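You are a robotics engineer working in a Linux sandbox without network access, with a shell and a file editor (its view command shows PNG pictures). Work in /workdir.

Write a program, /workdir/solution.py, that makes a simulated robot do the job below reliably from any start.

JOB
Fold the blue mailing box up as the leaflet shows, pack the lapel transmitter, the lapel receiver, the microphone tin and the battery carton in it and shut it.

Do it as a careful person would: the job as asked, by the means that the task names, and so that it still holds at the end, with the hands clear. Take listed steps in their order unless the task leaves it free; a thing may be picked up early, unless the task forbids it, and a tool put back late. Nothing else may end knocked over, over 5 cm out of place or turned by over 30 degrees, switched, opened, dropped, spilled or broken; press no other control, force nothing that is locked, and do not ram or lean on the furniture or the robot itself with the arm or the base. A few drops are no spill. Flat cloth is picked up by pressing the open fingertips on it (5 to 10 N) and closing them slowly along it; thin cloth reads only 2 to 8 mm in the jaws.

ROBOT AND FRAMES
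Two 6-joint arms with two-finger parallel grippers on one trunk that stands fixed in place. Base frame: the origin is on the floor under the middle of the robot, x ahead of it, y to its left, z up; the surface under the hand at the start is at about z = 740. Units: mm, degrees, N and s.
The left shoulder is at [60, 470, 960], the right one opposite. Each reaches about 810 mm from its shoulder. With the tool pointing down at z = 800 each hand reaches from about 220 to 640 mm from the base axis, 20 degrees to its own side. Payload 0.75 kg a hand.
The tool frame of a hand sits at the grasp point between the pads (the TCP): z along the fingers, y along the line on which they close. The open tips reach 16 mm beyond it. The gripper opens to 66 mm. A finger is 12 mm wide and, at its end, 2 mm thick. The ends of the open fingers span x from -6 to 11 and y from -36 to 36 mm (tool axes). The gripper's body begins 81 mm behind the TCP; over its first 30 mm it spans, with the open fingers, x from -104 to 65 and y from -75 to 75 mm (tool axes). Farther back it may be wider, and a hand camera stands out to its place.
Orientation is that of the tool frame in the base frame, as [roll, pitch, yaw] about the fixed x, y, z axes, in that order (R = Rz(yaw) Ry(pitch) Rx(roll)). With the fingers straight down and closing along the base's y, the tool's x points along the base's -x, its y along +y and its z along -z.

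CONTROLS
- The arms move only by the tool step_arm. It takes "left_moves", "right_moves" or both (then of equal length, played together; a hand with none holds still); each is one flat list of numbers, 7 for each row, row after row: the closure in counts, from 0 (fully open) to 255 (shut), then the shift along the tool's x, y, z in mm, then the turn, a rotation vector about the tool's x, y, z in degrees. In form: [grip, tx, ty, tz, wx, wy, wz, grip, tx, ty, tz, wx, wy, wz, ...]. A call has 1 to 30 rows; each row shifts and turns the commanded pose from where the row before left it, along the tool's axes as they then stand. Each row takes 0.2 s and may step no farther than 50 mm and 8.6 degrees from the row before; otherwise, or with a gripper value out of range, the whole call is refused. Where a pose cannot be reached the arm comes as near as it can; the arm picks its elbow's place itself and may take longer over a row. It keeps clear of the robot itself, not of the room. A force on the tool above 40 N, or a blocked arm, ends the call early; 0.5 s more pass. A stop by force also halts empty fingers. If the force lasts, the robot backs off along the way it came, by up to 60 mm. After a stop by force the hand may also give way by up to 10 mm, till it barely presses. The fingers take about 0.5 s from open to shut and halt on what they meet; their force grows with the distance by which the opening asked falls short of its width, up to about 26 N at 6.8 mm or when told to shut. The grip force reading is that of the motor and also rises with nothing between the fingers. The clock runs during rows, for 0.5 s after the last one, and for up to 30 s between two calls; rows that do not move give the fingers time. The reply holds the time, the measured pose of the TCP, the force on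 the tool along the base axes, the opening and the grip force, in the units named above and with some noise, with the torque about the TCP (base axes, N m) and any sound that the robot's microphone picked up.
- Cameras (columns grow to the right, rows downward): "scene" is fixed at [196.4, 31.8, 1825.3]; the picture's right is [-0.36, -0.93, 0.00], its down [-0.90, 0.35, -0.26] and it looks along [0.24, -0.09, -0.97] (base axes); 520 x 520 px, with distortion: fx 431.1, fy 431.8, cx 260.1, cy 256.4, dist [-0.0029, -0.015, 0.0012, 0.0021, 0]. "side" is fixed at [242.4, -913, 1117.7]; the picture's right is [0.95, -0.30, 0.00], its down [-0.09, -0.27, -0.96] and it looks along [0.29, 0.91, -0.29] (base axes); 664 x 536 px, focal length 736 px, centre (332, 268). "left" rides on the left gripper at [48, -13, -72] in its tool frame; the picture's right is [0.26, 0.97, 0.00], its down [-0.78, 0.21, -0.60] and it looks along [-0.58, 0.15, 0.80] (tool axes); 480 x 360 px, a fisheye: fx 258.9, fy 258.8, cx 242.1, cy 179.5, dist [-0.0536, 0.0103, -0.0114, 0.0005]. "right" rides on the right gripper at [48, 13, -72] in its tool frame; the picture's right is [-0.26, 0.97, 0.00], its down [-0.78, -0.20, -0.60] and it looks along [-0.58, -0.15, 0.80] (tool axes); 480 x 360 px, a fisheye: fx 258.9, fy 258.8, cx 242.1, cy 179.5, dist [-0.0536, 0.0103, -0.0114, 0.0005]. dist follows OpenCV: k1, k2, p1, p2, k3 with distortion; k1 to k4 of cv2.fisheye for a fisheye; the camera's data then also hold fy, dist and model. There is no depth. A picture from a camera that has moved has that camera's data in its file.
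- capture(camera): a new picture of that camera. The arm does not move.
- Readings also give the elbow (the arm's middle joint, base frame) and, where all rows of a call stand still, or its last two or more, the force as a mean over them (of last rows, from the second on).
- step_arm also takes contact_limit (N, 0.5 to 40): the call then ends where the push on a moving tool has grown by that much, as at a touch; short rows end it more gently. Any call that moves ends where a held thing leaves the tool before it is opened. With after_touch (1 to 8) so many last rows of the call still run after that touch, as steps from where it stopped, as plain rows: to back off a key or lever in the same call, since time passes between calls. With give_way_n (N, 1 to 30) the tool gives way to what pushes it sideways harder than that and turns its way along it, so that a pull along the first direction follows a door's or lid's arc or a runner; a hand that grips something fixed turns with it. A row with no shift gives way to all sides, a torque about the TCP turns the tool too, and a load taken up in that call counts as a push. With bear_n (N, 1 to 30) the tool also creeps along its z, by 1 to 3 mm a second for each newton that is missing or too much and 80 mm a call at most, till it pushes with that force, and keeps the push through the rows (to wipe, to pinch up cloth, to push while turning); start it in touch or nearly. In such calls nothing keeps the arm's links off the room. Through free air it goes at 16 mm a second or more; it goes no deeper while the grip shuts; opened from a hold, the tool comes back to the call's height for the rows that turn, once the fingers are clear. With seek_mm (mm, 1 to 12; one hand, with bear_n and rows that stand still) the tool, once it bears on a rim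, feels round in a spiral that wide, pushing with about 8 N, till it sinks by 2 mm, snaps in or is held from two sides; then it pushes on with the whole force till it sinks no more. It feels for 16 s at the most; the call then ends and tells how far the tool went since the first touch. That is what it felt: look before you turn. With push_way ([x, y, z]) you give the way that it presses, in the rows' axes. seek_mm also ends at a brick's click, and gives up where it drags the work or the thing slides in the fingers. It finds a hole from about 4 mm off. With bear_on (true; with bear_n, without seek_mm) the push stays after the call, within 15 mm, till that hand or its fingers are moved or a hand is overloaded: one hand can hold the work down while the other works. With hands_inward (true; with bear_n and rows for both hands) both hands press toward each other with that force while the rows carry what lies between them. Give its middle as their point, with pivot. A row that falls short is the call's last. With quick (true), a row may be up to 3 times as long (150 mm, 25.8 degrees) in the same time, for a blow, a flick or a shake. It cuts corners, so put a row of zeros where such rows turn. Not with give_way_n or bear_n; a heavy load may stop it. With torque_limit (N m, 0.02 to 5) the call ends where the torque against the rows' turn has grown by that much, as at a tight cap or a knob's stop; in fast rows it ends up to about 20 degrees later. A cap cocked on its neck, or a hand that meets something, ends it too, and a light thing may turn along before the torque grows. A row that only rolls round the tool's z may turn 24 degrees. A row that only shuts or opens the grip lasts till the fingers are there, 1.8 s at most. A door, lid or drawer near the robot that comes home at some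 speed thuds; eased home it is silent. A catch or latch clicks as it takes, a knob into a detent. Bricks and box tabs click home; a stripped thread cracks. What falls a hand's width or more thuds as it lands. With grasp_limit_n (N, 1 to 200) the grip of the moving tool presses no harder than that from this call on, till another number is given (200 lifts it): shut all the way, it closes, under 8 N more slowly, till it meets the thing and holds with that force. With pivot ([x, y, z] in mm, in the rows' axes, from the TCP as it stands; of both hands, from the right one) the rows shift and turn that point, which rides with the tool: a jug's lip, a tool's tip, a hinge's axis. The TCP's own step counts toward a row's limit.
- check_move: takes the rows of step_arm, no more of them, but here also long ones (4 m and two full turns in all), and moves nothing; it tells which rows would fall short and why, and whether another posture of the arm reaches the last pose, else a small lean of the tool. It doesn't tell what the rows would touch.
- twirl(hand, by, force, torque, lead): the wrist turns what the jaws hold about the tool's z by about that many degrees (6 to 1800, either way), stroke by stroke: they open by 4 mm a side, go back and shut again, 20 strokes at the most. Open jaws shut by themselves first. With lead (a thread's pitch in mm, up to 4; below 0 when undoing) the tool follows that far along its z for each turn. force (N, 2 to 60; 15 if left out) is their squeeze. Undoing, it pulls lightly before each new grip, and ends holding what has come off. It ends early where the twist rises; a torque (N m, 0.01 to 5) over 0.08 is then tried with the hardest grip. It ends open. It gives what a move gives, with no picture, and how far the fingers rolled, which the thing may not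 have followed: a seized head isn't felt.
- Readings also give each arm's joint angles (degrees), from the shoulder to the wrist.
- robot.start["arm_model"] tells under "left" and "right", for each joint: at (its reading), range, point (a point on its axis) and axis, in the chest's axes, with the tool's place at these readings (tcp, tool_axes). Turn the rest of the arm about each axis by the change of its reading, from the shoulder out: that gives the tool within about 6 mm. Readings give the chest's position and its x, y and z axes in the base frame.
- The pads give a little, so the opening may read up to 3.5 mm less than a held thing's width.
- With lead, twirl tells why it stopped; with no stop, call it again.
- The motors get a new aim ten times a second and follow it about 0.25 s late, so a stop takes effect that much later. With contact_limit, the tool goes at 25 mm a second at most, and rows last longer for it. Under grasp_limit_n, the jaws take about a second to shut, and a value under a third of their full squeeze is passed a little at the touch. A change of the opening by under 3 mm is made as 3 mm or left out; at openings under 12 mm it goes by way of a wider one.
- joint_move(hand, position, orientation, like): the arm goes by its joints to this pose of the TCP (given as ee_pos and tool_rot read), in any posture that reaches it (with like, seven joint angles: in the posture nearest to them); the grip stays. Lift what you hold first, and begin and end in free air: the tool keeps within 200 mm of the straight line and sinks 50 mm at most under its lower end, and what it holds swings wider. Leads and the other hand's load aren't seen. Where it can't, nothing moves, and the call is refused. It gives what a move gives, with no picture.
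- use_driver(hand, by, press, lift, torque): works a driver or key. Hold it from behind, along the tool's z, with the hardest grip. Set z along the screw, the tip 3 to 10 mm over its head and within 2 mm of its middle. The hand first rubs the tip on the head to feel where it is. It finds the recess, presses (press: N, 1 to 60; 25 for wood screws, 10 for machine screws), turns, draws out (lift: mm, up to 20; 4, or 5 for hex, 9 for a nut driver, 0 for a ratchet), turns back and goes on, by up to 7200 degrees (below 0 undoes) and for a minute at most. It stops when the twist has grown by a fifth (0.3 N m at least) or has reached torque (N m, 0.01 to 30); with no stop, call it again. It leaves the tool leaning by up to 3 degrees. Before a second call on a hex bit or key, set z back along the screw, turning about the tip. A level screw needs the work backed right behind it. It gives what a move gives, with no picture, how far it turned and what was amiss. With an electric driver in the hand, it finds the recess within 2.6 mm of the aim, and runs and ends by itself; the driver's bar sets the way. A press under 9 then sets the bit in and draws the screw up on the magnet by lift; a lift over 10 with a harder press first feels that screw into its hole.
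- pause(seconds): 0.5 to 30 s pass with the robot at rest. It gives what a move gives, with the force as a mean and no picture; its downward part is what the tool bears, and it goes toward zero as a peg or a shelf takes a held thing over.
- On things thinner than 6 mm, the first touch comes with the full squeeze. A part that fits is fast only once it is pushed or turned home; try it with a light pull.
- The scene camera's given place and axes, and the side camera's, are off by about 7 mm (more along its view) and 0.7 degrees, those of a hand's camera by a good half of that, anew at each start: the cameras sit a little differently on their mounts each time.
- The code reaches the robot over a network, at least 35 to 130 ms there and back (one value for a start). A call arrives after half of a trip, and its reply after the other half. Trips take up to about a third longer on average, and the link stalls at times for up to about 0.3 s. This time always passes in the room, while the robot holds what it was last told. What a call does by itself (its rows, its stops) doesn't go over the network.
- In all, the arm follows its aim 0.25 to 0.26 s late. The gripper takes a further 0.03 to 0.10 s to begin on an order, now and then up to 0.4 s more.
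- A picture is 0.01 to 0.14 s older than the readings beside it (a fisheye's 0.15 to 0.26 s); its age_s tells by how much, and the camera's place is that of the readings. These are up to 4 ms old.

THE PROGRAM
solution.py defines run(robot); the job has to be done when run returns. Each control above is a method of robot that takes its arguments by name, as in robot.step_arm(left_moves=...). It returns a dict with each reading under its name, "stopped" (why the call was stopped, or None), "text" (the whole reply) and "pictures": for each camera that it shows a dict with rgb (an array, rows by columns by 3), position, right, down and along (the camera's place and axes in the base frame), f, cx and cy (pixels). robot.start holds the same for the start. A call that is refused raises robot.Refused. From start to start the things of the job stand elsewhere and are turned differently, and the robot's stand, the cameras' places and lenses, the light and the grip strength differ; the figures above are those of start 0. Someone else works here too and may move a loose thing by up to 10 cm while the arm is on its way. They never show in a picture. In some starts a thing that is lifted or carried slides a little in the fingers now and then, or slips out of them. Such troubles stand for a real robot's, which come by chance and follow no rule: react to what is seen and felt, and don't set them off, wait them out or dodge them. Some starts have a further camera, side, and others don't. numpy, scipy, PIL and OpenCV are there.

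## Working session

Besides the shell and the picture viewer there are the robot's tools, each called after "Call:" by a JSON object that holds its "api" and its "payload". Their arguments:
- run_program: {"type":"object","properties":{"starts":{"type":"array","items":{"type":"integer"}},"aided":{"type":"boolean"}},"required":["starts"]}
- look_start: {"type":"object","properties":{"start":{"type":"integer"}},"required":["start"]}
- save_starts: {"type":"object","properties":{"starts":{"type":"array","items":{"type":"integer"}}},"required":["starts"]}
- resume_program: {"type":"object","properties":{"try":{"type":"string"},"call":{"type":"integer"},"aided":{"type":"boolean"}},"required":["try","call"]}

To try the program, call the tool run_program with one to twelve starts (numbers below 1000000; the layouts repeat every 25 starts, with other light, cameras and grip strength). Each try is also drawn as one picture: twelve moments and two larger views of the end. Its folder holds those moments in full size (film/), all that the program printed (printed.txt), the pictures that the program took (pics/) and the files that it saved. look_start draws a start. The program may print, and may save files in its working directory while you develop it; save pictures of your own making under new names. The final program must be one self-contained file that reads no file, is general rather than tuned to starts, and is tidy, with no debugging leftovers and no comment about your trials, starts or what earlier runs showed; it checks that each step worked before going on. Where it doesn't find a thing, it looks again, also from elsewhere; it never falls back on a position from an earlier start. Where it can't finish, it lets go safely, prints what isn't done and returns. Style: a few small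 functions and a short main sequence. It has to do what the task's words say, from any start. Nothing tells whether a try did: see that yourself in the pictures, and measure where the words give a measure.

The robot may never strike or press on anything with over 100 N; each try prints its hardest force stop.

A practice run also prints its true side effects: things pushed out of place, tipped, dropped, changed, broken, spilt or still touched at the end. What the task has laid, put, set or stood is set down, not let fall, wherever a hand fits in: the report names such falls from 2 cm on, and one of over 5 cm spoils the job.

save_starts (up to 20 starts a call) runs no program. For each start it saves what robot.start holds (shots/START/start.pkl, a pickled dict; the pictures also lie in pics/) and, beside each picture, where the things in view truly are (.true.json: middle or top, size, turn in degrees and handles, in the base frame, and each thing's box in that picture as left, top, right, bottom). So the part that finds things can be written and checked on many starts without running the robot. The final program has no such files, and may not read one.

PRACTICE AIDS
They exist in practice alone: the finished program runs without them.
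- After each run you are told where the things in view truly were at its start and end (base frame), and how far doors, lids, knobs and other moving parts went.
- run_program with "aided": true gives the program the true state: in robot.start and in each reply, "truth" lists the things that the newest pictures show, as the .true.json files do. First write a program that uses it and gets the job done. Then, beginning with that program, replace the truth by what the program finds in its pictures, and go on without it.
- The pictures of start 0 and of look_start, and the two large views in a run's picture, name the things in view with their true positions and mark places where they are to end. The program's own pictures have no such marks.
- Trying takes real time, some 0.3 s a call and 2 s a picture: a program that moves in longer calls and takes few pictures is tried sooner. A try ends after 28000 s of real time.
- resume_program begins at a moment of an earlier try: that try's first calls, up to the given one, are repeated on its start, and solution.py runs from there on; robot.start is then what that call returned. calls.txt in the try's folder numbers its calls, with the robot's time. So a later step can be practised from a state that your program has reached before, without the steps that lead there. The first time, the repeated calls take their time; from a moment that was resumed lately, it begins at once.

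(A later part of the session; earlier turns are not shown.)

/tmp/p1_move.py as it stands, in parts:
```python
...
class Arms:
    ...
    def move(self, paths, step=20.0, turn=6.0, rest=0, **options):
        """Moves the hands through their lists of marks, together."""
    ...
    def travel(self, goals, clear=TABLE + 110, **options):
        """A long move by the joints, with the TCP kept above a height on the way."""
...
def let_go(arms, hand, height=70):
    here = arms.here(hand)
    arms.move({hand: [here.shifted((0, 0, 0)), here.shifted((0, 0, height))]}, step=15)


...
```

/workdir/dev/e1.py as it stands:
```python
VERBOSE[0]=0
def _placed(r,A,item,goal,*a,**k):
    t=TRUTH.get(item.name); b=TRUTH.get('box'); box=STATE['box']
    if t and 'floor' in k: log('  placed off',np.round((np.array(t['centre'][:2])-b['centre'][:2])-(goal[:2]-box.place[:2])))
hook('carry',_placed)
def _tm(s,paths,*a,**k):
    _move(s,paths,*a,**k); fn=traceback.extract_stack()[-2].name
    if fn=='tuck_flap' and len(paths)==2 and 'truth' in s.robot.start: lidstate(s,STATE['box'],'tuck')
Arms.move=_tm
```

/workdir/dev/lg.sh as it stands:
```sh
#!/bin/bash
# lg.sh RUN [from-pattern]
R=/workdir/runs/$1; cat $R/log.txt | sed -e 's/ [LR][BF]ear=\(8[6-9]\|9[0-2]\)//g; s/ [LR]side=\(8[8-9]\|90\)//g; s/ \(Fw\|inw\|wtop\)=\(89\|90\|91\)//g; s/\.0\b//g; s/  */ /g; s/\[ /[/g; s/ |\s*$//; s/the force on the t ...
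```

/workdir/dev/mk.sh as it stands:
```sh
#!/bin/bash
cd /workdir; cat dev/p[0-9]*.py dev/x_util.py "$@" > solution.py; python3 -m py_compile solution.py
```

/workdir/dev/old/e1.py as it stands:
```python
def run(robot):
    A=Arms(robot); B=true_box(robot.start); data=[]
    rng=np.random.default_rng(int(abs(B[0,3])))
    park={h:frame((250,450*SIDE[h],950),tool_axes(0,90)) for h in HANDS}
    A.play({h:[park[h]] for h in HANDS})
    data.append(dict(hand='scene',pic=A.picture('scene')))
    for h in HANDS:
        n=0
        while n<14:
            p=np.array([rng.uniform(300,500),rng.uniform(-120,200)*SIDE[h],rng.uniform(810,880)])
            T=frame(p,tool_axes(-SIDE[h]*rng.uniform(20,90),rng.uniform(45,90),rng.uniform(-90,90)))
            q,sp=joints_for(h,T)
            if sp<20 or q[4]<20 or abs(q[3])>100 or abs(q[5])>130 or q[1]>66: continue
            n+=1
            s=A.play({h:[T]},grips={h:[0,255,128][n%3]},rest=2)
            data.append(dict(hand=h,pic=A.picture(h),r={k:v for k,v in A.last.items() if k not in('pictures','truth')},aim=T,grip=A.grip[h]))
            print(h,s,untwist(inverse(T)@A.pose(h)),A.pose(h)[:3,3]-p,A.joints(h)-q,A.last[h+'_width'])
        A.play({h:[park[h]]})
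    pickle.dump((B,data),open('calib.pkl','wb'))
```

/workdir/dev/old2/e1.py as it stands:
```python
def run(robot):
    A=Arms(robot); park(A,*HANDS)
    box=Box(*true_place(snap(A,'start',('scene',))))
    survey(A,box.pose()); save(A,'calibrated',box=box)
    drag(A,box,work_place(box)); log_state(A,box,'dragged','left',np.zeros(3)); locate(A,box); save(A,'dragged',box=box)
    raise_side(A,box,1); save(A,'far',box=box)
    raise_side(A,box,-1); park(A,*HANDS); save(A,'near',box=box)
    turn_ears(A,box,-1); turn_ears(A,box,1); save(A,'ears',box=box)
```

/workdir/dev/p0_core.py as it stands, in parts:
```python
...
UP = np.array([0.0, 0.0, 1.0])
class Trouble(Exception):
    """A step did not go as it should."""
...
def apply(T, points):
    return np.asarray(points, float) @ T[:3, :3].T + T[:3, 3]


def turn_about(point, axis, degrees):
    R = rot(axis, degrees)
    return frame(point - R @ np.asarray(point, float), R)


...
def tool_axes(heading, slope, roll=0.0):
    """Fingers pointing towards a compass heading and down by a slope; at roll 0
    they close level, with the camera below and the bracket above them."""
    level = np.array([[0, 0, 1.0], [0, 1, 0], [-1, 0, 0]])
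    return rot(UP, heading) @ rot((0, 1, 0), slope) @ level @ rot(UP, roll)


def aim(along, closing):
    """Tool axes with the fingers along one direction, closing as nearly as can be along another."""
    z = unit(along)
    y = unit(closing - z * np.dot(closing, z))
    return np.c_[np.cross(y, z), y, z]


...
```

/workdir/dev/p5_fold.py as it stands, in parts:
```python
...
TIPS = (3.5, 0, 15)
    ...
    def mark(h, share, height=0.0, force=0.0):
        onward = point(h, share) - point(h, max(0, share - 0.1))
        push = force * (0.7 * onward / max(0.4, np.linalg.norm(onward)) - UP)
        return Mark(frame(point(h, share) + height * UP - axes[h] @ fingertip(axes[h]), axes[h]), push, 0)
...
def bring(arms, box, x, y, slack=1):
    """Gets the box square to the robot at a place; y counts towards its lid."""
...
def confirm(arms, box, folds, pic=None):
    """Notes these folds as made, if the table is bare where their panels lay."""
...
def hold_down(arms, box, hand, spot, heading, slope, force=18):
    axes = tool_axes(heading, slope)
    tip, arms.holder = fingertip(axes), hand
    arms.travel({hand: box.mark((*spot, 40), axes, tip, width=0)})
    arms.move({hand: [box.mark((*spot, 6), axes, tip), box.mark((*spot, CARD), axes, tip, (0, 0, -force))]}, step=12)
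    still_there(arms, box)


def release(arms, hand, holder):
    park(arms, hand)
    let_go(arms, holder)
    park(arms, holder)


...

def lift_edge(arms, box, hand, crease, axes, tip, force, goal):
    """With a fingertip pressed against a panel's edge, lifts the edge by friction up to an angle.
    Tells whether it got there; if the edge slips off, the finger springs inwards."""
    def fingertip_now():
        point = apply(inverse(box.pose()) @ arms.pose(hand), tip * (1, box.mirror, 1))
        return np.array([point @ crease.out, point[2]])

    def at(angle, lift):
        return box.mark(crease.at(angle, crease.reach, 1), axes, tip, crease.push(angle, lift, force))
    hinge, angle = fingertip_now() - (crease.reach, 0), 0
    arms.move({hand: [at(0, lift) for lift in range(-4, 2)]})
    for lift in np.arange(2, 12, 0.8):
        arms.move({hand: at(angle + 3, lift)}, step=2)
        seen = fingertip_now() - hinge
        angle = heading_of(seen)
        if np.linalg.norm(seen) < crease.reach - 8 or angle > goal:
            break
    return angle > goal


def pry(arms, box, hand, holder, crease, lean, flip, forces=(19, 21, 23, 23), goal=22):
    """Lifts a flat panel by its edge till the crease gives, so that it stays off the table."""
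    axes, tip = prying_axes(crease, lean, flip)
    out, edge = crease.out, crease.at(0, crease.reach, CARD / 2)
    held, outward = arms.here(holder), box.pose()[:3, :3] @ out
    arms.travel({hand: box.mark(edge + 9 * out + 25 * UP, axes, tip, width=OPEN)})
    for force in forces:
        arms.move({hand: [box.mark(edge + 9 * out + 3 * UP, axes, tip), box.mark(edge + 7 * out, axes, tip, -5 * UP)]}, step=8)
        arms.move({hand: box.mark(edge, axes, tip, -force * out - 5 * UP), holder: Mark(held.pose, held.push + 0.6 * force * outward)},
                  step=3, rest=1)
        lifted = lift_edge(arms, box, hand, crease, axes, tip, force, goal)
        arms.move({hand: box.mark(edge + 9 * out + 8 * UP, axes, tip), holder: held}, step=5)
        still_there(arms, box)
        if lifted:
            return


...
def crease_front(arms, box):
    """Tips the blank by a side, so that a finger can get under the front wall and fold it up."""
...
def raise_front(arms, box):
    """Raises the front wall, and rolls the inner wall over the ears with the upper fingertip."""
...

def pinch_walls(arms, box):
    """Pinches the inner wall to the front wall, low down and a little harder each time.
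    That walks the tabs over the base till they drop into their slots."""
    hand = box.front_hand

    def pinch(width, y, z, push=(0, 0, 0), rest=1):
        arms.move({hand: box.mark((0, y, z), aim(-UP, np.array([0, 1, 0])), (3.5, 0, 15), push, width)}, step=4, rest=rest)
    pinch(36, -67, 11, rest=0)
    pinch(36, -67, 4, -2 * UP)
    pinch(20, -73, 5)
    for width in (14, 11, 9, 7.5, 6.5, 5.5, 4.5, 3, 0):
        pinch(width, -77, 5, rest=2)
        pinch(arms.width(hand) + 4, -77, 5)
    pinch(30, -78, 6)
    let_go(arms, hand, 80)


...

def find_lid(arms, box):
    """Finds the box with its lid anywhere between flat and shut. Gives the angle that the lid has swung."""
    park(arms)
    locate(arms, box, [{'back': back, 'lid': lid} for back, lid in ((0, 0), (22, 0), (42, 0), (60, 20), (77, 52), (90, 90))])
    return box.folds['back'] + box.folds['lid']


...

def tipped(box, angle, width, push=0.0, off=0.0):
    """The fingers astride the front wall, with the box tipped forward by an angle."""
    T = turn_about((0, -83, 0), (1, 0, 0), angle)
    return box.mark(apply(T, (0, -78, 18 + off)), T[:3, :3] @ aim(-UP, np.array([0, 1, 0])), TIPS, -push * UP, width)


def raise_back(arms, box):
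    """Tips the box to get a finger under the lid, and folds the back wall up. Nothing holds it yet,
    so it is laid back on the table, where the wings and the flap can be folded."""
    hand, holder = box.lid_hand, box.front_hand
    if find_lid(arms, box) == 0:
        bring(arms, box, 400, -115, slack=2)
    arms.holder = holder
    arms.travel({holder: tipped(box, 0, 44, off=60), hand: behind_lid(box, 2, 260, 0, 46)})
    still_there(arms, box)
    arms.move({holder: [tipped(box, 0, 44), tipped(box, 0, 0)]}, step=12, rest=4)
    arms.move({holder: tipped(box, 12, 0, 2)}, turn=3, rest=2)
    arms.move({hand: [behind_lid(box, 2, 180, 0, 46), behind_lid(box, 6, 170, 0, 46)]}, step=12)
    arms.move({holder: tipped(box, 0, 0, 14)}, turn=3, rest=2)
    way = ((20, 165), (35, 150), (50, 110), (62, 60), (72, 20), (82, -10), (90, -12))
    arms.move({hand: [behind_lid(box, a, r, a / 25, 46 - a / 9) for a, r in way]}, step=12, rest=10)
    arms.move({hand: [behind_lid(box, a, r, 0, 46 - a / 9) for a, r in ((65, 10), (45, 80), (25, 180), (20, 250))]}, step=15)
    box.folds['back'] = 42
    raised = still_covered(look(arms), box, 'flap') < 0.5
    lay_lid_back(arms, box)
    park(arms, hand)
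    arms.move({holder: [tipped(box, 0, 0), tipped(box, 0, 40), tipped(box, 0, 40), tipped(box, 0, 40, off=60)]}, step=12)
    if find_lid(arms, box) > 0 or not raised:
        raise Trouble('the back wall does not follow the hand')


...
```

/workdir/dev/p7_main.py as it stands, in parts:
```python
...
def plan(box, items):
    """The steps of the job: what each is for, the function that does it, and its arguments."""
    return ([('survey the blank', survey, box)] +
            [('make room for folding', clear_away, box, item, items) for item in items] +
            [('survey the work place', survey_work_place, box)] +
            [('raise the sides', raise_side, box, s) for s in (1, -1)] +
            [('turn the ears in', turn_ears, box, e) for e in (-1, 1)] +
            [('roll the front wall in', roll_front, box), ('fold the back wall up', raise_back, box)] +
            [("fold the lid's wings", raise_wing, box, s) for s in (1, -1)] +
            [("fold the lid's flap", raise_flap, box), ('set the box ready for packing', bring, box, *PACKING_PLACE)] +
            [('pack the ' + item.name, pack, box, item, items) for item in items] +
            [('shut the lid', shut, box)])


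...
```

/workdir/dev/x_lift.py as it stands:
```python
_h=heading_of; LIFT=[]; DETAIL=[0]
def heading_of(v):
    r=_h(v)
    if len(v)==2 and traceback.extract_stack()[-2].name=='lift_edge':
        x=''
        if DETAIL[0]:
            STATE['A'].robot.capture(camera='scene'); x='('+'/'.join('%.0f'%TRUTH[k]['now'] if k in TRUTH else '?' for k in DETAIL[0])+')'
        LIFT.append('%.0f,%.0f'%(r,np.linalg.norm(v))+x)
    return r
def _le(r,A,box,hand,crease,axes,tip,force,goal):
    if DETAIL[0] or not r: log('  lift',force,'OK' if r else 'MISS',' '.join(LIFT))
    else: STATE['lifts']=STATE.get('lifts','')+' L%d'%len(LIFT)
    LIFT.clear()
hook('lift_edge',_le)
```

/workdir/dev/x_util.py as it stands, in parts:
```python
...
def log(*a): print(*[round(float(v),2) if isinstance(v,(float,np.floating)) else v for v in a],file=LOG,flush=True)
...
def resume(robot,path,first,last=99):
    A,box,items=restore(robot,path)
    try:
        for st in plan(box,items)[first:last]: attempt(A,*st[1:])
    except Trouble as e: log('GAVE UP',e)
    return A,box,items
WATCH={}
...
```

```bash
cd /workdir; grep -h "heard" runs/*/log.txt | sed 's/.*heard.: //; s/}.*//' | sort | uniq -c; grep -c "click" runs/0[5-8]*/log.txt | grep -v ":0" | tr '\n' ' '; dev/lg.sh 080_start0 roll_front | head -20 | cut -c1-150
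```

```text
     10 'click, click'
      2 'thud'
runs/053_start10/log.txt:1 runs/057_start10/log.txt:1 runs/070_start13/log.txt:1 runs/072_start13/log.txt:1 runs/080_start0/log.txt:1 runs/080_start3/log.txt:1 runs/080_start6/log.txt:1 runs/083_start0/log.txt:1 runs/085_start0/log.txt:1 246 roll_front
 covered front 1
TROUBLE 314 Trouble('the front has not stayed folded') [420, -75] 2 Fw=2 LFear=85 Lside=92 RFear=84
318 roll_front
!! call 351 {'stopped in row 30 (right hand)': 'the held thing left the tool; the commanded pose is now the measured one'} stopped in row 30 (right ha
 ok d1 [420, -75] 2 inw=108 wtop=70
386 raise_back
!! call 400 {'heard': 'click, click'} None
 ok d1 [410, -114] 0 inw=100 lid=4 wtop=79
410 raise_wing 1 ok d2 [406, -129] 1 inw=100 wtop=79
445 raise_wing -1 ok d1 [428, -133] 2 inw=100 Lwing=88 wtop=79
490 raise_flap ok d1 [426, -134] 1 inw=100 Lwing=88 flap=58 wtop=79
512 bring 398 -14 ok d2 [408, -21] 1 inw=100 Lwing=88 lid=4 flap=58 Rwing=88 wtop=79
523 pack transmitter
 placed off [-8. -2.]
 ok d0 [408, -24] 1 inw=100 Lwing=88 lid=4 flap=58 RBear=83 Rwing=88 wtop=79
536 pack receiver
 placed off [-8. -0.]
 ok d0 [408, -25] 1 inw=100 Lwing=88 lid=4 flap=58 RBear=83 Rwing=88 wtop=79
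549 pack tin
```

```bash
cd /workdir; python3 - <<'E'
p='dev/p5_fold.py'; s=open(p).read()
a=s.index('def pinch_walls('); b=s.index('def find_lid(')
new='''def astride_front(box, y, z, width, push=0.0, tipped=0.0):
    """The fingers on either side of the front wall, with the box tipped forward by an angle."""
    T = turn_about((0, -83, 0), (1, 0, 0), tipped)
    return box.mark(apply(T, (0, y, z)), T[:3, :3] @ aim(-UP, np.array([0, 1, 0])), TIPS, -push * UP, width)


def pinch_walls(arms, box):
    """Pinches the inner wall to the front wall, low down and a little harder each time.
    That walks the tabs over the base till they drop into their slots."""
    hand = box.front_hand
    for width in (14, 11, 9, 7.5, 6.5, 5.5, 4.5, 3, 0):
        arms.move({hand: astride_front(box, -77, 5, width)}, step=4, rest=2)
        arms.move({hand: astride_front(box, -77, 5, arms.width(hand) + 4)}, step=4, rest=1)
    arms.move({hand: astride_front(box, -78, 6, 30)}, step=4, rest=1)
    let_go(arms, hand, 80)


def seat_tabs(arms, box):
    """Presses on the rim till the tabs are home."""
    def at(z, force=0):
        return box.mark((0, -75.5, z), tool_axes(-90, 90), TIPS, -force * UP, 50)
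    arms.move({box.front_hand: at(85)}, turn=8)
    arms.move({box.front_hand: [at(61), at(56, 4), at(56, 14), at(56, 23)]}, step=5, rest=3)
    arms.move({box.front_hand: [at(56), at(90)]}, step=12)


def roll_front(arms, box):
    bring(arms, box, 410, -80)
    crease_front(arms, box)
    hold_down(arms, box, box.lid_hand, (0, 45), -75, 52)
    raise_front(arms, box)
    for y, z, width, push in ((-67, 11, 36, 0), (-67, 4, 36, 2), (-73, 5, 20, 0)):
        arms.move({box.front_hand: astride_front(box, y, z, width, push)}, step=4, rest=int(z < 10))
    pinch_walls(arms, box)
    seat_tabs(arms, box)
    release(arms, box.front_hand, box.lid_hand)
    confirm(arms, box, {'front': 90, 'rim': 90, 'inner': 90})


def lock_front(arms, box):
    """Works at the tabs again, unless both have been heard to click."""
    if arms.clicks < 2:
        bring(arms, box, 410, -80, slack=3)
        hold_down(arms, box, box.lid_hand, (0, 45), -75, 52)
        arms.travel({box.front_hand: astride_front(box, -75, 80, 44)})
        arms.move({box.front_hand: [astride_front(box, -75, 5, 44), astride_front(box, -75, 5, 20)]}, step=10)
        pinch_walls(arms, box)
        seat_tabs(arms, box)
        release(arms, box.front_hand, box.lid_hand)
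    if arms.clicks < 2:
        raise Trouble('the tabs do not click into their slots')


'''
s=s[:a]+new+s[b:]
a=s.index('def tipped('); b=s.index('def raise_back(')
s=s[:a]+s[b:]
s=s.replace("tipped(box, 0, 44, off=60)","astride_front(box, -78, 78, 44)").replace("tipped(box, 0, 40, off=60)","astride_front(box, -78, 78, 40)")
s=s.replace("tipped(box, 0, 44)","astride_front(box, -78, 18, 44)").replace("tipped(box, 0, 40)","astride_front(box, -78, 18, 40)")
s=s.replace("tipped(box, 0, 0)","astride_front(box, -78, 18, 0)").replace("tipped(box, 12, 0, 2)","astride_front(box, -78, 18, 0, 2, tipped=12)").replace("tipped(box, 0, 0, 14)","astride_front(box, -78, 18, 0, 14)")
s=s.replace("[astride_front(box, -78, 18, 0), astride_front(box, -78, 18, 40), astride_front(box, -78, 18, 40), astride_front(box, -78, 78, 40)]","[astride_front(box, -78, z, width) for z, width in ((18, 0), (18, 40), (18, 40), (78, 40))]")
s=s.replace("crease, lean, flip, forces=(19, 21, 23, 23), goal=22):","crease, lean, flip):").replace("for force in forces:","for force in (19, 21, 23, 23):").replace("axes, tip, force, goal)\n        arms.move","axes, tip, force)\n        arms.move").replace("axes, tip, force, goal):","axes, tip, force, goal=22):")
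open(p,'w').write(s)
p='dev/p7_main.py'; s=open(p).read()
s=s.replace("[('roll the front wall in', roll_front, box), ('fold the back wall up', raise_back, box)] +","[('roll the front wall in', roll_front, box), ('lock its tabs', lock_front, box)] +\n            [('fold the back wall up', raise_back, box)] +")
open(p,'w').write(s)
E
grep -n "tipped\|astride" dev/p5_fold.py | cut -c1-140; sed -i 's/def _le(r,A,box,hand,crease,axes,tip,force,goal)/def _le(r,A,box,hand,crease,axes,tip,force)/' dev/x_lift.py
cat > dev/e2.py <<'E'
def run(robot):
    WATCH['pinch_walls']=['scene']; WATCH['seat_tabs']=['scene']
    VERBOSE[0]=0
    resume(robot,'080_start0/c386',11,12)
E
dev/mk.sh dev/x_lift.py dev/e2.py
```

```text
256:def astride_front(box, y, z, width, push=0.0, tipped=0.0):
257:    """The fingers on either side of the front wall, with the box tipped forward by an angle."""
258:    T = turn_about((0, -83, 0), (1, 0, 0), tipped)
267:        arms.move({hand: astride_front(box, -77, 5, width)}, step=4, rest=2)
268:        arms.move({hand: astride_front(box, -77, 5, arms.width(hand) + 4)}, step=4, rest=1)
269:    arms.move({hand: astride_front(box, -78, 6, 30)}, step=4, rest=1)
288:        arms.move({box.front_hand: astride_front(box, y, z, width, push)}, step=4, rest=int(z < 10))
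300:        arms.travel({box.front_hand: astride_front(box, -75, 80, 44)})
301:        arms.move({box.front_hand: [astride_front(box, -75, 5, 44), astride_front(box, -75, 5, 20)]}, step=10)
339:    arms.travel({holder: astride_front(box, -78, 78, 44), hand: behind_lid(box, 2, 260, 0, 46)})
341:    arms.move({holder: [astride_front(box, -78, 18, 44), astride_front(box, -78, 18, 0)]}, step=12, rest=4)
342:    arms.move({holder: astride_front(box, -78, 18, 0, 2, tipped=12)}, turn=3, rest=2)
344:    arms.move({holder: astride_front(box, -78, 18, 0, 14)}, turn=3, rest=2)
352:    arms.move({holder: [astride_front(box, -78, z, width) for z, width in ((18, 0), (18, 40), (18, 40), (78, 40))]}, step=12)
```

Call:
{"api": "resume_program", "payload": {"try": "080_start0", "call": 386, "aided": true}}

```text
start 0: the program ran to its end; ended at 947 s after 54 calls; force stops 0; side effects: none; picture: runs/086_start0/film.png
truly, at the start (base frame, mm): blue mailing box middle [452.0, -38.0, 741.0], turned 27.0 degrees; lapel transmitter middle [674.0, -376.0, 750.0], turned 16.0 degrees; blue mailing box inside top [451.0, -36.0, 743.0], turned 27.0 degrees; lapel receiver middle [312.0, -278.0, 750.0], turned 162.0 degrees; microphone tin middle [365.0, 353.0, 749.0], turned 36.0 degrees; battery carton middle [714.0, 270.0, 748.0], turned -85.0 degrees; blue mailing box lid middle [355.0, 150.0, 741.0], turned to -0.0 degrees (shut 90.0, open 0.0); blue mailing box back wall middle [402.0, 58.0, 741.0], turned to -0.0 degrees (shut 90.0, open 0.0); blue mailing box left lid wing middle [249.0, 99.0, 741.0], turned to 0.0 degrees (shut 90.0, open 0.0); blue mailing box left back ear middle [288.0, -1.0, 741.0], turned to 0.0 degrees (shut 90.0, open 0.0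); blue mailing box lid flap middle [310.0, 237.0, 741.0], turned to 0.0 degrees (shut 90.0, open 0.0); blue mailing box left side middle [338.0, -97.0, 741.0], turned to 0.0 degrees (shut 90.0, open 0.0); blue mailing box left front ear middle [387.0, -192.0, 741.0], turned to -0.0 degrees (shut 90.0, open 0.0); blue mailing box right lid wing middle [458.0, 207.0, 741.0], turned to 0.0 degrees (shut 90.0, open 0.0); blue mailing box right back ear middle [516.0, 116.0, 741.0], turned to 0.0 degrees (shut 90.0, open 0.0); blue mailing box front wall middle [501.0, -134.0, 741.0], turned to -0.0 degrees (shut 90.0, open 0.0)
truly, at the end (base frame, mm): blue mailing box middle [420.0, -75.0, 741.0], turned 2.0 degrees; lapel transmitter middle [519.0, -443.0, 750.0], turned 86.0 degrees; blue mailing box inside top [419.0, -73.0, 743.0], turned 2.0 degrees; lapel receiver middle [384.0, -443.0, 750.0], turned 95.0 degrees; microphone tin middle [383.0, 434.0, 749.0], turned 51.0 degrees; battery carton middle [533.0, 436.0, 748.0], turned -94.0 degrees; blue mailing box lid flap middle [410.0, 234.0, 742.0], turned to 0.2 degrees (shut 90.0, open 0.0); blue mailing box left front ear middle [350.0, -156.0, 768.0], turned to 89.6 degrees (shut 90.0, open 0.0); blue mailing box wall top middle [422.0, -154.0, 795.0], turned to 89.9 degrees (shut 90.0, open 0.0); blue mailing box left lid wing middle [295.0, 136.0, 742.0], turned to 0.2 degrees (shut 90.0, open 0.0); blue mailing box front wall middle [422.0, -157.0, 768.0], turned to 89.5 degrees (shut 90.0, open 0.0); blue mailing box inner wall middle [422.0, -150.0, 768.0], turned to 89.3 degrees (shut 90.0, open 0.0); blue mailing box lid middle [413.0, 136.0, 742.0], turned to -0.0 degrees (shut 90.0, open 0.0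); blue mailing box left side middle [318.0, -78.0, 768.0], turned to 89.9 degrees (shut 90.0, open 0.0); blue mailing box right front ear middle [494.0, -151.0, 768.0], turned to 89.6 degrees (shut 90.0, open 0.0)
truly, parts that move: blue mailing box lid turns from 90 (shut) to 0 (open) degrees: -0 at the start, -0.2 to -0 on the way, -0 at the end; blue mailing box back wall turns from 90 (shut) to 0 (open) degrees: -0 at the start, -0 to 0.3 on the way, 0 at the end; blue mailing box left lid wing turns from 90 (shut) to 0 (open) degrees: 0 at the start, 0 to 0.3 on the way, 0.2 at the end; blue mailing box left back ear turns from 90 (shut) to 0 (open) degrees: 0 at the start, 0 to 88.2 on the way, 87.9 at the end; blue mailing box lid flap turns from 90 (shut) to 0 (open) degrees: 0 at the start, 0 to 0.3 on the way, 0.2 at the end; blue mailing box left side turns from 90 (shut) to 0 (open) degrees: 0 at the start, 0 to 91.9 on the way, 89.9 at the end; blue mailing box left front ear turns from 90 (shut) to 0 (open) degrees: -0 at the start, -0 to 90 on the way, 89.6 at the end; blue mailing box right lid wing turns from 90 (shut) to 0 (open) degrees: 0 at the start, 0 to 0.3 on the way, 0.3 at the end
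```

```bash
cd /workdir; dev/lg.sh 086_start0 | sed 's/ [LR][BF]ear=[0-9]*//g'
```

```text
386 lock_front
# 394 pinch_walls w [14.2] [420, -75] 2 inw=108 wtop=70
# 396 pinch_walls w [18.3] [420, -75] 2 inw=108 wtop=70
# 398 pinch_walls w [11] [420, -75] 2 inw=109 wtop=69
# 400 pinch_walls w [15.1] [420, -75] 2 inw=109 wtop=69
# 402 pinch_walls w [10.1] [420, -75] 2 inw=109 wtop=69
# 404 pinch_walls w [14.2] [420, -75] 2 inw=109 wtop=69
# 406 pinch_walls w [8.7] [420, -75] 2 inw=110 wtop=70
# 408 pinch_walls w [12.8] [420, -75] 2 inw=109 wtop=70
# 410 pinch_walls w [8.7] [420, -75] 2 inw=110 wtop=70
# 412 pinch_walls w [12.8] [420, -75] 2 inw=105 wtop=74
# 414 pinch_walls w [8.4] [420, -75] 2 inw=105 wtop=75
# 416 pinch_walls w [12.5] [420, -75] 2 inw=103 wtop=76
# 418 pinch_walls w [8.4] [420, -75] 2 inw=104 wtop=77
# 420 pinch_walls w [12.5] [420, -75] 2 inw=102 wtop=77
# 422 pinch_walls w [8.4] [420, -75] 2 inw=103 wtop=78
# 424 pinch_walls w [12.5] [420, -75] 2 inw=101 wtop=78
# 426 pinch_walls w [8.4] [419, -75] 2 inw=102 wtop=78
# 428 pinch_walls w [12.2] [419, -75] 2 inw=101 wtop=78
# 430 pinch_walls w [30.2] [419, -75] 2 inw=101 wtop=78
# 433 seat_tabs w [50.2] [419, -75] 2 inw=101 wtop=78
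!! call 434 {'heard': 'click, click'} None
# 435 seat_tabs w [49.9] [419, -75] 2
# 437 seat_tabs w [50.2] [419, -75] 2
 ok d0 [419, -75] 2
```

```bash
cd /workdir; dev/mk.sh dev/x_lift.py dev/e1.py; cat > dev/lg.sh <<'E'
#!/bin/bash
# lg.sh RUN [from-pattern]
R=/workdir/runs/$1; cat $R/log.txt | grep -v "held thing left\|^  calib" | sed -e 's/ [LR][BF]ear=\(8[2-9]\|9[0-2]\|-3[5-9]\|-4[0-4]\)//g; s/ [LR]side=\(8[8-9]\|9[0-5]\)//g; s/ [LR]wing=\(8[7-9]\|9[0-2]\)//g; s/ \(Fw\|inw\|wtop\)=\(88\|89\|90\|91\)//g; s/ flap=5[5-9]//; s/ lid=[2-5]\b//; s/\.0\b//g; s/  */ /g; s/\[ /[/g; s/ |\s*$//; s/the force on the tool passed its limit at/F/; s/(the readings.*//; s/{.heard.: .click, click.} None/click/' | cut -c1-170 | sed -n "/${2:-^}/,\$p" | awk '/^>/{if(p)print p; p=$0; next} /^< ok/{print p" "$0; p=""; next} {if(p)print p; p=""; print} END{if(p)print p}' | sed -e 's/^> //; s/< ok [0-9]*s/ok/; s/clear_away/clr/; s/lapel \|microphone \|battery //; s/ d0//; s/\(ok[^[]*\)\[[-0-9, ]*\] -\?[0-9]*/\1/; s/placed off/off/; s/ *$//' | tr '\n' ';' | sed 's/; */; /g'; echo; cat $R/printed.txt | tail -5
E
```

```text
(no output)
```

Call:
{"api": "run_program", "payload": {"starts": [11,5,7,24,8,9], "aided": true}}

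```text
start 11: the program ran to its end; ended at 1177 s after 529 calls; force stops 0; side effects: none; picture: runs/087_start11/film.png
truly, at the start (base frame, mm): blue mailing box middle [439.0, 167.0, 741.0], turned -174.0 degrees; lapel transmitter middle [425.0, -308.0, 750.0], turned 4.0 degrees; blue mailing box inside top [440.0, 166.0, 743.0], turned -174.0 degrees; lapel receiver middle [280.0, -326.0, 750.0], turned 88.0 degrees; microphone tin middle [252.0, 352.0, 749.0], turned -31.0 degrees; battery carton middle [395.0, 462.0, 748.0], turned 70.0 degrees; blue mailing box inner wall middle [421.0, 334.0, 741.0], turned to -0.0 degrees (shut 90.0, open 0.0); blue mailing box wall top middle [424.0, 305.0, 741.0], turned to -0.0 degrees (shut 90.0, open 0.0); blue mailing box front wall middle [428.0, 275.0, 741.0], turned to -0.0 degrees (shut 90.0, open 0.0); blue mailing box right lid wing middle [346.0, -59.0, 741.0], turned to 0.0 degrees (shut 90.0, open 0.0); blue mailing box left front ear middle [555.0, 288.0, 741.0], turned to -0.0 degrees (shut 90.0, open 0.0); blue mailing box right back ear middle [324.0, 46.0, 741.0], turned to 0.0 degrees (shut 90.0, open 0.0); blue mailing box lid middle [462.0, -43.0, 741.0], turned to 0.0 degrees (shut 90.0, open 0.0); blue mailing box right front ear middle [300.0, 260.0, 741.0], turned to -0.0 degrees (shut 90.0, open 0.0); blue mailing box lid flap middle [473.0, -141.0, 741.0], turned to 0.0 degrees (shut 90.0, open 0.0); blue mailing box back wall middle [451.0, 60.0, 741.0], turned to -0.0 degrees (shut 90.0, open 0.0)
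truly, at the end (base frame, mm): blue mailing box middle [410.0, 18.0, 741.0], turned -179.0 degrees; lapel transmitter middle [455.0, -4.0, 753.0], turned -88.0 degrees; blue mailing box inside top [410.0, 16.0, 743.0], turned -179.0 degrees; lapel receiver middle [363.0, -5.0, 753.0], turned 90.0 degrees; microphone tin middle [449.0, 56.0, 767.0], turned -91.0 degrees; battery carton middle [364.0, 48.0, 751.0], turned 90.0 degrees; blue mailing box right front ear middle [337.0, 96.0, 768.0], turned to 89.6 degrees (shut 90.0, open 0.0); blue mailing box wall top middle [409.0, 97.0, 795.0], turned to 88.6 degrees (shut 90.0, open 0.0); blue mailing box front wall middle [409.0, 100.0, 768.0], turned to 89.5 degrees (shut 90.0, open 0.0); blue mailing box inner wall middle [409.0, 93.0, 769.0], turned to 90.6 degrees (shut 90.0, open 0.0); blue mailing box lid flap middle [409.0, 88.0, 771.0], turned to 86.9 degrees (shut 90.0, open 0.0); blue mailing box right back ear middle [339.0, -61.0, 768.0], turned to 89.5 degrees (shut 90.0, open 0.0)
truly, parts that move: blue mailing box inner wall turns from 90 (shut) to 0 (open) degrees: -0 at the start, -0 to 109.5 on the way, 90.6 at the end; blue mailing box wall top turns from 90 (shut) to 0 (open) degrees: -0 at the start, -0 to 97.3 on the way, 88.6 at the end; blue mailing box front wall turns from 90 (shut) to 0 (open) degrees: -0 at the start, -0 to 90.5 on the way, 89.5 at the end; blue mailing box right lid wing turns from 90 (shut) to 0 (open) degrees: 0 at the start, 0 to 149.1 on the way, 88.1 at the end; blue mailing box left front ear turns from 90 (shut) to 0 (open) degrees: -0 at the start, -67.1 to 147.8 on the way, 89.6 at the end; blue mailing box right back ear turns from 90 (shut) to 0 (open)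 degrees: 0 at the start, -69 to 152.7 on the way, 89.5 at the end; blue mailing box lid turns from 90 (shut) to 0 (open) degrees: 0 at the start, -1.6 to 92.8 on the way, 92.8 at the end; blue mailing box right front ear turns from 90 (shut) to 0 (open) degrees: -0 at the start, -69 to 154.8 on the way, 89.6 at the end

start 5: the program ran to its end; ended at 1244 s after 546 calls; force stops 1, the hardest at 40 N; side effects: none; picture: runs/087_start5/film.png
truly, at the start (base frame, mm): blue mailing box middle [451.0, -54.0, 741.0], turned 17.0 degrees; lapel transmitter middle [473.0, -329.0, 750.0], turned -14.0 degrees; blue mailing box inside top [451.0, -52.0, 743.0], turned 17.0 degrees; lapel receiver middle [628.0, -361.0, 750.0], turned -119.0 degrees; microphone tin middle [562.0, 298.0, 749.0], turned 133.0 degrees; battery carton middle [512.0, 439.0, 748.0], turned -14.0 degrees; blue mailing box left front ear middle [359.0, -193.0, 741.0], turned to -0.0 degrees (shut 90.0, open 0.0); blue mailing box left side middle [328.0, -90.0, 741.0], turned to 0.0 degrees (shut 90.0, open 0.0); blue mailing box front wall middle [482.0, -157.0, 741.0], turned to -0.0 degrees (shut 90.0, open 0.0); blue mailing box wall top middle [491.0, -186.0, 741.0], turned to -0.0 degrees (shut 90.0, open 0.0); blue mailing box inner wall middle [499.0, -214.0, 741.0], turned to -0.0 degrees (shut 90.0, open 0.0); blue mailing box left back ear middle [297.0, 13.0, 741.0], turned to 0.0 degrees (shut 90.0, open 0.0); blue mailing box back wall middle [420.0, 50.0, 741.0], turned to -0.0 degrees (shut 90.0, open 0.0); blue mailing box right front ear middle [605.0, -120.0, 741.0], turned to -0.0 degrees (shut 90.0, open 0.0); blue mailing box left lid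 wing middle [277.0, 118.0, 741.0], turned to 0.0 degrees (shut 90.0, open 0.0); blue mailing box right side middle [574.0, -17.0, 741.0], turned to 0.0 degrees (shut 90.0, open 0.0)
truly, at the end (base frame, mm): blue mailing box middle [404.0, -27.0, 741.0], turned 0.0 degrees; lapel transmitter middle [450.0, -49.0, 753.0], turned -89.0 degrees; blue mailing box inside top [404.0, -25.0, 743.0], turned 0.0 degrees; lapel receiver middle [367.0, -53.0, 753.0], turned -90.0 degrees; microphone tin middle [444.0, 5.0, 752.0], turned 45.0 degrees; battery carton middle [363.0, -1.0, 751.0], turned -91.0 degrees; blue mailing box left front ear middle [332.0, -105.0, 768.0], turned to 89.6 degrees (shut 90.0, open 0.0); blue mailing box wall top middle [404.0, -105.0, 795.0], turned to 90.0 degrees (shut 90.0, open 0.0); blue mailing box front wall middle [404.0, -109.0, 768.0], turned to 89.5 degrees (shut 90.0, open 0.0); blue mailing box inner wall middle [404.0, -101.0, 768.0], turned to 89.2 degrees (shut 90.0, open 0.0); blue mailing box lid flap middle [404.0, -97.0, 766.0], turned to 85.3 degrees (shut 90.0, open 0.0)
truly, parts that move: blue mailing box left front ear turns from 90 (shut) to 0 (open) degrees: -0 at the start, -73.9 to 150.8 on the way, 89.6 at the end; blue mailing box left side turns from 90 (shut) to 0 (open) degrees: 0 at the start, 0 to 159.6 on the way, 89.9 at the end; blue mailing box front wall turns from 90 (shut) to 0 (open) degrees: -0 at the start, -0 to 90.5 on the way, 89.5 at the end; blue mailing box wall top turns from 90 (shut) to 0 (open) degrees: -0 at the start, -0 to 97.3 on the way, 90 at the end; blue mailing box inner wall turns from 90 (shut) to 0 (open) degrees: -0 at the start, -0 to 102.4 on the way, 89.2 at the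 end; blue mailing box left back ear turns from 90 (shut) to 0 (open) degrees: 0 at the start, -73.9 to 154.9 on the way, 89.5 at the end; blue mailing box back wall turns from 90 (shut) to 0 (open) degrees: -0 at the start, -0.2 to 90.5 on the way, 87.7 at the end; blue mailing box right front ear turns from 90 (shut) to 0 (open) degrees: -0 at the start, -66.4 to 149 on the way, 89.6 at the end

start 7: the program ran to its end; ended at 1150 s after 523 calls; force stops 0; side effects: none; picture: runs/087_start7/film.png
truly, at the start (base frame, mm): blue mailing box middle [424.0, 38.0, 741.0], turned -9.0 degrees; lapel transmitter middle [374.0, -306.0, 750.0], turned 45.0 degrees; blue mailing box inside top [425.0, 40.0, 743.0], turned -9.0 degrees; lapel receiver middle [544.0, -331.0, 750.0], turned -29.0 degrees; microphone tin middle [694.0, 319.0, 749.0], turned -38.0 degrees; battery carton middle [475.0, 491.0, 748.0], turned -116.0 degrees; blue mailing box inner wall middle [398.0, -128.0, 741.0], turned to -0.0 degrees (shut 90.0, open 0.0); blue mailing box wall top middle [403.0, -99.0, 741.0], turned to -0.0 degrees (shut 90.0, open 0.0); blue mailing box left front ear middle [281.0, -48.0, 741.0], turned to -0.0 degrees (shut 90.0, open 0.0); blue mailing box front wall middle [408.0, -69.0, 741.0], turned to -0.0 degrees (shut 90.0, open 0.0); blue mailing box left side middle [298.0, 58.0, 741.0], turned to 0.0 degrees (shut 90.0, open 0.0); blue mailing box left back ear middle [314.0, 164.0, 741.0], turned to 0.0 degrees (shut 90.0, open 0.0); blue mailing box right front ear middle [534.0, -88.0, 741.0], turned to -0.0 degrees (shut 90.0, open 0.0); blue mailing box left lid wing middle [341.0, 268.0, 741.0], turned to 0.0 degrees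 (shut 90.0, open 0.0); blue mailing box back wall middle [441.0, 145.0, 741.0], turned to -0.0 degrees (shut 90.0, open 0.0); blue mailing box lid middle [457.0, 247.0, 741.0], turned to 0.0 degrees (shut 90.0, open 0.0)
truly, at the end (base frame, mm): blue mailing box middle [408.0, -15.0, 741.0], turned 2.0 degrees; lapel transmitter middle [448.0, -37.0, 753.0], turned 91.0 degrees; blue mailing box inside top [408.0, -13.0, 743.0], turned 2.0 degrees; lapel receiver middle [370.0, -41.0, 753.0], turned -87.0 degrees; microphone tin middle [446.0, 19.0, 752.0], turned -113.0 degrees; battery carton middle [362.0, 13.0, 751.0], turned -92.0 degrees; blue mailing box left front ear middle [338.0, -95.0, 768.0], turned to 89.6 degrees (shut 90.0, open 0.0); blue mailing box wall top middle [410.0, -94.0, 795.0], turned to 90.0 degrees (shut 90.0, open 0.0); blue mailing box front wall middle [411.0, -97.0, 768.0], turned to 89.5 degrees (shut 90.0, open 0.0); blue mailing box inner wall middle [410.0, -90.0, 768.0], turned to 89.2 degrees (shut 90.0, open 0.0); blue mailing box left back ear middle [334.0, 61.0, 768.0], turned to 89.5 degrees (shut 90.0, open 0.0); blue mailing box lid flap middle [410.0, -85.0, 766.0], turned to 85.5 degrees (shut 90.0, open 0.0)
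truly, parts that move: blue mailing box inner wall turns from 90 (shut) to 0 (open) degrees: -0 at the start, -0 to 101.3 on the way, 89.2 at the end; blue mailing box wall top turns from 90 (shut) to 0 (open) degrees: -0 at the start, -0 to 97.2 on the way, 90 at the end; blue mailing box left front ear turns from 90 (shut) to 0 (open) degrees: -0 at the start, -74 to 150.9 on the way, 89.6 at the end; blue mailing box front wall turns from 90 (shut) to 0 (open) degrees: -0 at the start, -0 to 90.5 on the way, 89.5 at the end; blue mailing box left side turns from 90 (shut) to 0 (open) degrees: 0 at the start, 0 to 159.6 on the way, 89.9 at the end; blue mailing box left back ear turns from 90 (shut) to 0 (open) degrees: 0 at the start, -74 to 151.2 on the way, 89.5 at the end; blue mailing box right front ear turns from 90 (shut) to 0 (open) degrees: -0 at the start, -65.8 to 150.1 on the way, 89.6 at the end; blue mailing box left lid wing turns from 90 (shut) to 0 (open) degrees: 0 at the start, 0 to 149.5 on the way, 89.1 at the end

start 24: the program ran to its end; ended at 634 s after 284 calls; force stops 6, the hardest at 40 N; side effects: none; picture: runs/087_start24/film.png
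truly, at the start (base frame, mm): blue mailing box middle [420.0, -53.0, 741.0], turned 5.0 degrees; lapel transmitter middle [496.0, -461.0, 750.0], turned -166.0 degrees; blue mailing box inside top [420.0, -52.0, 743.0], turned 5.0 degrees; lapel receiver middle [406.0, -351.0, 750.0], turned -98.0 degrees; microphone tin middle [652.0, 244.0, 749.0], turned 166.0 degrees; battery carton middle [534.0, 273.0, 748.0], turned -36.0 degrees; blue mailing box inner wall middle [434.0, -220.0, 741.0], turned to -0.0 degrees (shut 90.0, open 0.0); blue mailing box wall top middle [432.0, -191.0, 741.0], turned to -0.0 degrees (shut 90.0, open 0.0); blue mailing box front wall middle [429.0, -161.0, 741.0], turned to -0.0 degrees (shut 90.0, open 0.0); blue mailing box left front ear middle [301.0, -171.0, 741.0], turned to -0.0 degrees (shut 90.0, open 0.0); blue mailing box right front ear middle [557.0, -150.0, 741.0], turned to -0.0 degrees (shut 90.0, open 0.0); blue mailing box left side middle [292.0, -64.0, 741.0], turned to 0.0 degrees (shut 90.0, open 0.0); blue mailing box right side middle [548.0, -42.0, 741.0], turned to 0.0 degrees (shut 90.0, open 0.0); blue mailing box back wall middle [411.0, 55.0, 741.0], turned to -0.0 degrees (shut 90.0, open 0.0); blue mailing box left back ear middle [283.0, 43.0, 741.0], turned to 0.0 degrees (shut 90.0, open 0.0)
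truly, at the end (base frame, mm): blue mailing box middle [414.0, -76.0, 741.0], turned -1.0 degrees; lapel transmitter middle [496.0, -461.0, 750.0], turned -166.0 degrees; blue mailing box inside top [414.0, -74.0, 743.0], turned -1.0 degrees; lapel receiver middle [387.0, -443.0, 750.0], turned -86.0 degrees; microphone tin middle [524.0, 440.0, 749.0], turned -176.0 degrees; battery carton middle [387.0, 439.0, 748.0], turned -95.0 degrees; blue mailing box inner wall middle [412.0, -243.0, 742.0], turned to -0.1 degrees (shut 90.0, open 0.0); blue mailing box lid flap middle [417.0, 234.0, 742.0], turned to 0.4 degrees (shut 90.0, open 0.0); blue mailing box wall top middle [412.0, -214.0, 742.0], turned to 0.1 degrees (shut 90.0, open 0.0); blue mailing box left front ear middle [339.0, -156.0, 770.0], turned to 83.9 degrees (shut 90.0, open 0.0); blue mailing box front wall middle [412.0, -184.0, 742.0], turned to 0.0 degrees (shut 90.0, open 0.0); blue mailing box left lid wing middle [298.0, 140.0, 742.0], turned to 0.3 degrees (shut 90.0, open 0.0); blue mailing box lid middle [416.0, 135.0, 742.0], turned to -0.0 degrees (shut 90.0, open 0.0); blue mailing box right front ear middle [485.0, -158.0, 768.0], turned to 83.5 degrees (shut 90.0, open 0.0); blue mailing box left side middle [311.0, -75.0, 768.0], turned to 86.9 degrees (shut 90.0, open 0.0)
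truly, parts that move: blue mailing box inner wall turns from 90 (shut) to 0 (open) degrees: -0 at the start, -0.1 to 0.1 on the way, -0.1 at the end; blue mailing box wall top turns from 90 (shut) to 0 (open) degrees: -0 at the start, -0 to 0.2 on the way, 0.1 at the end; blue mailing box front wall turns from 90 (shut) to 0 (open) degrees: -0 at the start, -0.1 to 0.4 on the way, 0 at the end; blue mailing box left front ear turns from 90 (shut) to 0 (open) degrees: -0 at the start, -74.1 to 148.5 on the way, 83.9 at the end; blue mailing box right front ear turns from 90 (shut) to 0 (open) degrees: -0 at the start, -65.3 to 148.2 on the way, 83.5 at the end; blue mailing box left side turns from 90 (shut) to 0 (open) degrees: 0 at the start, 0 to 159.6 on the way, 86.9 at the end; blue mailing box right side turns from 90 (shut) to 0 (open) degrees: 0 at the start, 0 to 158.7 on the way, 91 at the end; blue mailing box back wall turns from 90 (shut) to 0 (open) degrees: -0 at the start, -0.3 to 1 on the way, 0 at the end
Stopped: stopped in row 4 (right hand): the force on the tool passed its limit at 40 N (the readings are from after the stop); the commanded pose is now the measured one. Not done: roll the front wall in, lock its tabs, fold the back wall up, fold the lid's wings, fold the lid's flap, set the box ready for packing, pack the lapel transmitter, pack the lapel receiver, pack the microphone tin, pack the battery carton, shut the lid.

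start 8: the program ran to its end; ended at 1178 s after 526 calls; force stops 0; side effects: none; picture: runs/087_start8/film.png
truly, at the start (base frame, mm): blue mailing box middle [375.0, 64.0, 741.0], turned -34.0 degrees; lapel transmitter middle [445.0, -357.0, 750.0], turned 172.0 degrees; blue mailing box inside top [376.0, 66.0, 743.0], turned -34.0 degrees; lapel receiver middle [345.0, -229.0, 750.0], turned 41.0 degrees; microphone tin middle [387.0, 585.0, 749.0], turned 156.0 degrees; battery carton middle [337.0, 468.0, 748.0], turned 150.0 degrees; blue mailing box left lid wing middle [398.0, 308.0, 741.0], turned to 0.0 degrees (shut 90.0, open 0.0); blue mailing box lid middle [493.0, 240.0, 741.0], turned to 0.0 degrees (shut 90.0, open 0.0); blue mailing box left back ear middle [329.0, 225.0, 741.0], turned to 0.0 degrees (shut 90.0, open 0.0); blue mailing box lid flap middle [548.0, 321.0, 741.0], turned to 0.0 degrees (shut 90.0, open 0.0); blue mailing box back wall middle [436.0, 154.0, 741.0], turned to -0.0 degrees (shut 90.0, open 0.0); blue mailing box right lid wing middle [592.0, 177.0, 741.0], turned to 0.0 degrees (shut 90.0, open 0.0); blue mailing box wall top middle [298.0, -50.0, 741.0], turned to -0.0 degrees (shut 90.0, open 0.0); blue mailing box front wall middle [315.0, -25.0, 741.0], turned to -0.0 degrees (shut 90.0, open 0.0); blue mailing box inner wall middle [282.0, -75.0, 741.0], turned to -0.0 degrees (shut 90.0, open 0.0); blue mailing box left side middle [269.0, 136.0, 741.0], turned to 0.0 degrees (shut 90.0, open 0.0)
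truly, at the end (base frame, mm): blue mailing box middle [405.0, -16.0, 741.0], turned 1.0 degrees; lapel transmitter middle [439.0, -38.0, 753.0], turned 91.0 degrees; blue mailing box inside top [405.0, -14.0, 743.0], turned 1.0 degrees; lapel receiver middle [358.0, -40.0, 753.0], turned 91.0 degrees; microphone tin middle [444.0, 22.0, 752.0], turned 47.0 degrees; battery carton middle [363.0, 15.0, 751.0], turned 91.0 degrees; blue mailing box left front ear middle [333.0, -95.0, 768.0], turned to 89.6 degrees (shut 90.0, open 0.0); blue mailing box wall top middle [406.0, -94.0, 795.0], turned to 89.4 degrees (shut 90.0, open 0.0); blue mailing box front wall middle [406.0, -98.0, 768.0], turned to 89.5 degrees (shut 90.0, open 0.0); blue mailing box inner wall middle [406.0, -90.0, 769.0], turned to 89.8 degrees (shut 90.0, open 0.0); blue mailing box left back ear middle [332.0, 62.0, 768.0], turned to 89.5 degrees (shut 90.0, open 0.0); blue mailing box lid flap middle [406.0, -86.0, 766.0], turned to 86.4 degrees (shut 90.0, open 0.0)
truly, parts that move: blue mailing box left lid wing turns from 90 (shut) to 0 (open) degrees: 0 at the start, 0 to 147.9 on the way, 88.1 at the end; blue mailing box lid turns from 90 (shut) to 0 (open) degrees: 0 at the start, -0.2 to 93.6 on the way, 93.6 at the end; blue mailing box left back ear turns from 90 (shut) to 0 (open) degrees: 0 at the start, -74.2 to 149.1 on the way, 89.5 at the end; blue mailing box lid flap turns from 90 (shut) to 0 (open) degrees: 0 at the start, 0 to 120.9 on the way, 86.4 at the end; blue mailing box back wall turns from 90 (shut) to 0 (open) degrees: -0 at the start, -0.2 to 90.5 on the way, 89.2 at the end; blue mailing box right lid wing turns from 90 (shut) to 0 (open) degrees: 0 at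 the start, 0 to 161.6 on the way, 88.8 at the end; blue mailing box wall top turns from 90 (shut) to 0 (open) degrees: -0 at the start, -0 to 97 on the way, 89.4 at the end; blue mailing box front wall turns from 90 (shut) to 0 (open) degrees: -0 at the start, -0 to 90.5 on the way, 89.5 at the end

start 9: the program ran to its end; ended at 651 s after 286 calls; force stops 6, the hardest at 40 N; side effects: none; picture: runs/087_start9/film.png
truly, at the start (base frame, mm): blue mailing box middle [362.0, 77.0, 741.0], turned -12.0 degrees; lapel transmitter middle [373.0, -286.0, 750.0], turned 49.0 degrees; blue mailing box inside top [362.0, 79.0, 743.0], turned -12.0 degrees; lapel receiver middle [541.0, -254.0, 750.0], turned 1.0 degrees; microphone tin middle [664.0, 331.0, 749.0], turned -170.0 degrees; battery carton middle [316.0, 447.0, 748.0], turned -45.0 degrees; blue mailing box lid middle [406.0, 284.0, 741.0], turned to 0.0 degrees (shut 90.0, open 0.0); blue mailing box right lid wing middle [522.0, 262.0, 741.0], turned to 0.0 degrees (shut 90.0, open 0.0); blue mailing box lid flap middle [427.0, 380.0, 741.0], turned to 0.0 degrees (shut 90.0, open 0.0); blue mailing box back wall middle [385.0, 183.0, 741.0], turned to -0.0 degrees (shut 90.0, open 0.0); blue mailing box right back ear middle [510.0, 156.0, 741.0], turned to 0.0 degrees (shut 90.0, open 0.0); blue mailing box left lid wing middle [292.0, 312.0, 741.0], turned to 0.0 degrees (shut 90.0, open 0.0); blue mailing box wall top middle [333.0, -58.0, 741.0], turned to -0.0 degrees (shut 90.0, open 0.0); blue mailing box inner wall middle [327.0, -86.0, 741.0], turned to -0.0 degrees (shut 90.0, open 0.0); blue mailing box front wall middle [339.0, -29.0, 741.0], turned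 to -0.0 degrees (shut 90.0, open 0.0); blue mailing box left front ear middle [214.0, -1.0, 741.0], turned to -0.0 degrees (shut 90.0, open 0.0)
truly, at the end (base frame, mm): blue mailing box middle [414.0, -74.0, 742.0], turned -2.0 degrees; lapel transmitter middle [380.0, -443.0, 750.0], turned 94.0 degrees; blue mailing box inside top [414.0, -72.0, 743.0], turned -2.0 degrees; lapel receiver middle [485.0, -444.0, 750.0], turned -86.0 degrees; microphone tin middle [534.0, 436.0, 749.0], turned -161.0 degrees; battery carton middle [316.0, 447.0, 748.0], turned -45.0 degrees; blue mailing box inner wall middle [408.0, -242.0, 741.0], turned to -0.0 degrees (shut 90.0, open 0.0); blue mailing box lid flap middle [425.0, 235.0, 742.0], turned to 0.3 degrees (shut 90.0, open 0.0); blue mailing box wall top middle [409.0, -212.0, 741.0], turned to 0.1 degrees (shut 90.0, open 0.0); blue mailing box left front ear middle [337.0, -152.0, 770.0], turned to 85.0 degrees (shut 90.0, open 0.0); blue mailing box left lid wing middle [304.0, 144.0, 742.0], turned to 0.2 degrees (shut 90.0, open 0.0); blue mailing box front wall middle [410.0, -182.0, 742.0], turned to -0.1 degrees (shut 90.0, open 0.0); blue mailing box lid middle [421.0, 137.0, 742.0], turned to -0.1 degrees (shut 90.0, open 0.0); blue mailing box right front ear middle [483.0, -158.0, 768.0], turned to 83.1 degrees (shut 90.0, open 0.0); blue mailing box left side middle [311.0, -71.0, 768.0], turned to 87.1 degrees (shut 90.0, open 0.0)
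truly, parts that move: blue mailing box lid turns from 90 (shut) to 0 (open) degrees: 0 at the start, -0.3 to 0.1 on the way, -0.1 at the end; blue mailing box right lid wing turns from 90 (shut) to 0 (open) degrees: 0 at the start, 0 to 0.3 on the way, 0.2 at the end; blue mailing box lid flap turns from 90 (shut) to 0 (open) degrees: 0 at the start, 0 to 0.3 on the way, 0.3 at the end; blue mailing box back wall turns from 90 (shut) to 0 (open) degrees: -0 at the start, -0.2 to 1.1 on the way, 0.1 at the end; blue mailing box right back ear turns from 90 (shut) to 0 (open) degrees: 0 at the start, -71.6 to 147.7 on the way, 83.6 at the end; blue mailing box left lid wing turns from 90 (shut) to 0 (open) degrees: 0 at the start, 0 to 0.2 on the way, 0.2 at the end; blue mailing box wall top turns from 90 (shut) to 0 (open) degrees: -0 at the start, -0 to 0.2 on the way, 0.1 at the end; blue mailing box inner wall turns from 90 (shut) to 0 (open) degrees: -0 at the start, -0 to 0.1 on the way, -0 at the end
Stopped: stopped in row 4 (right hand): the force on the tool passed its limit at 40 N (the readings are from after the stop); the commanded pose is now the measured one. Not done: roll the front wall in, lock its tabs, fold the back wall up, fold the lid's wings, fold the lid's flap, set the box ready for packing, pack the lapel transmitter, pack the lapel receiver, pack the microphone tin, pack the battery carton, shut the lid.
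```

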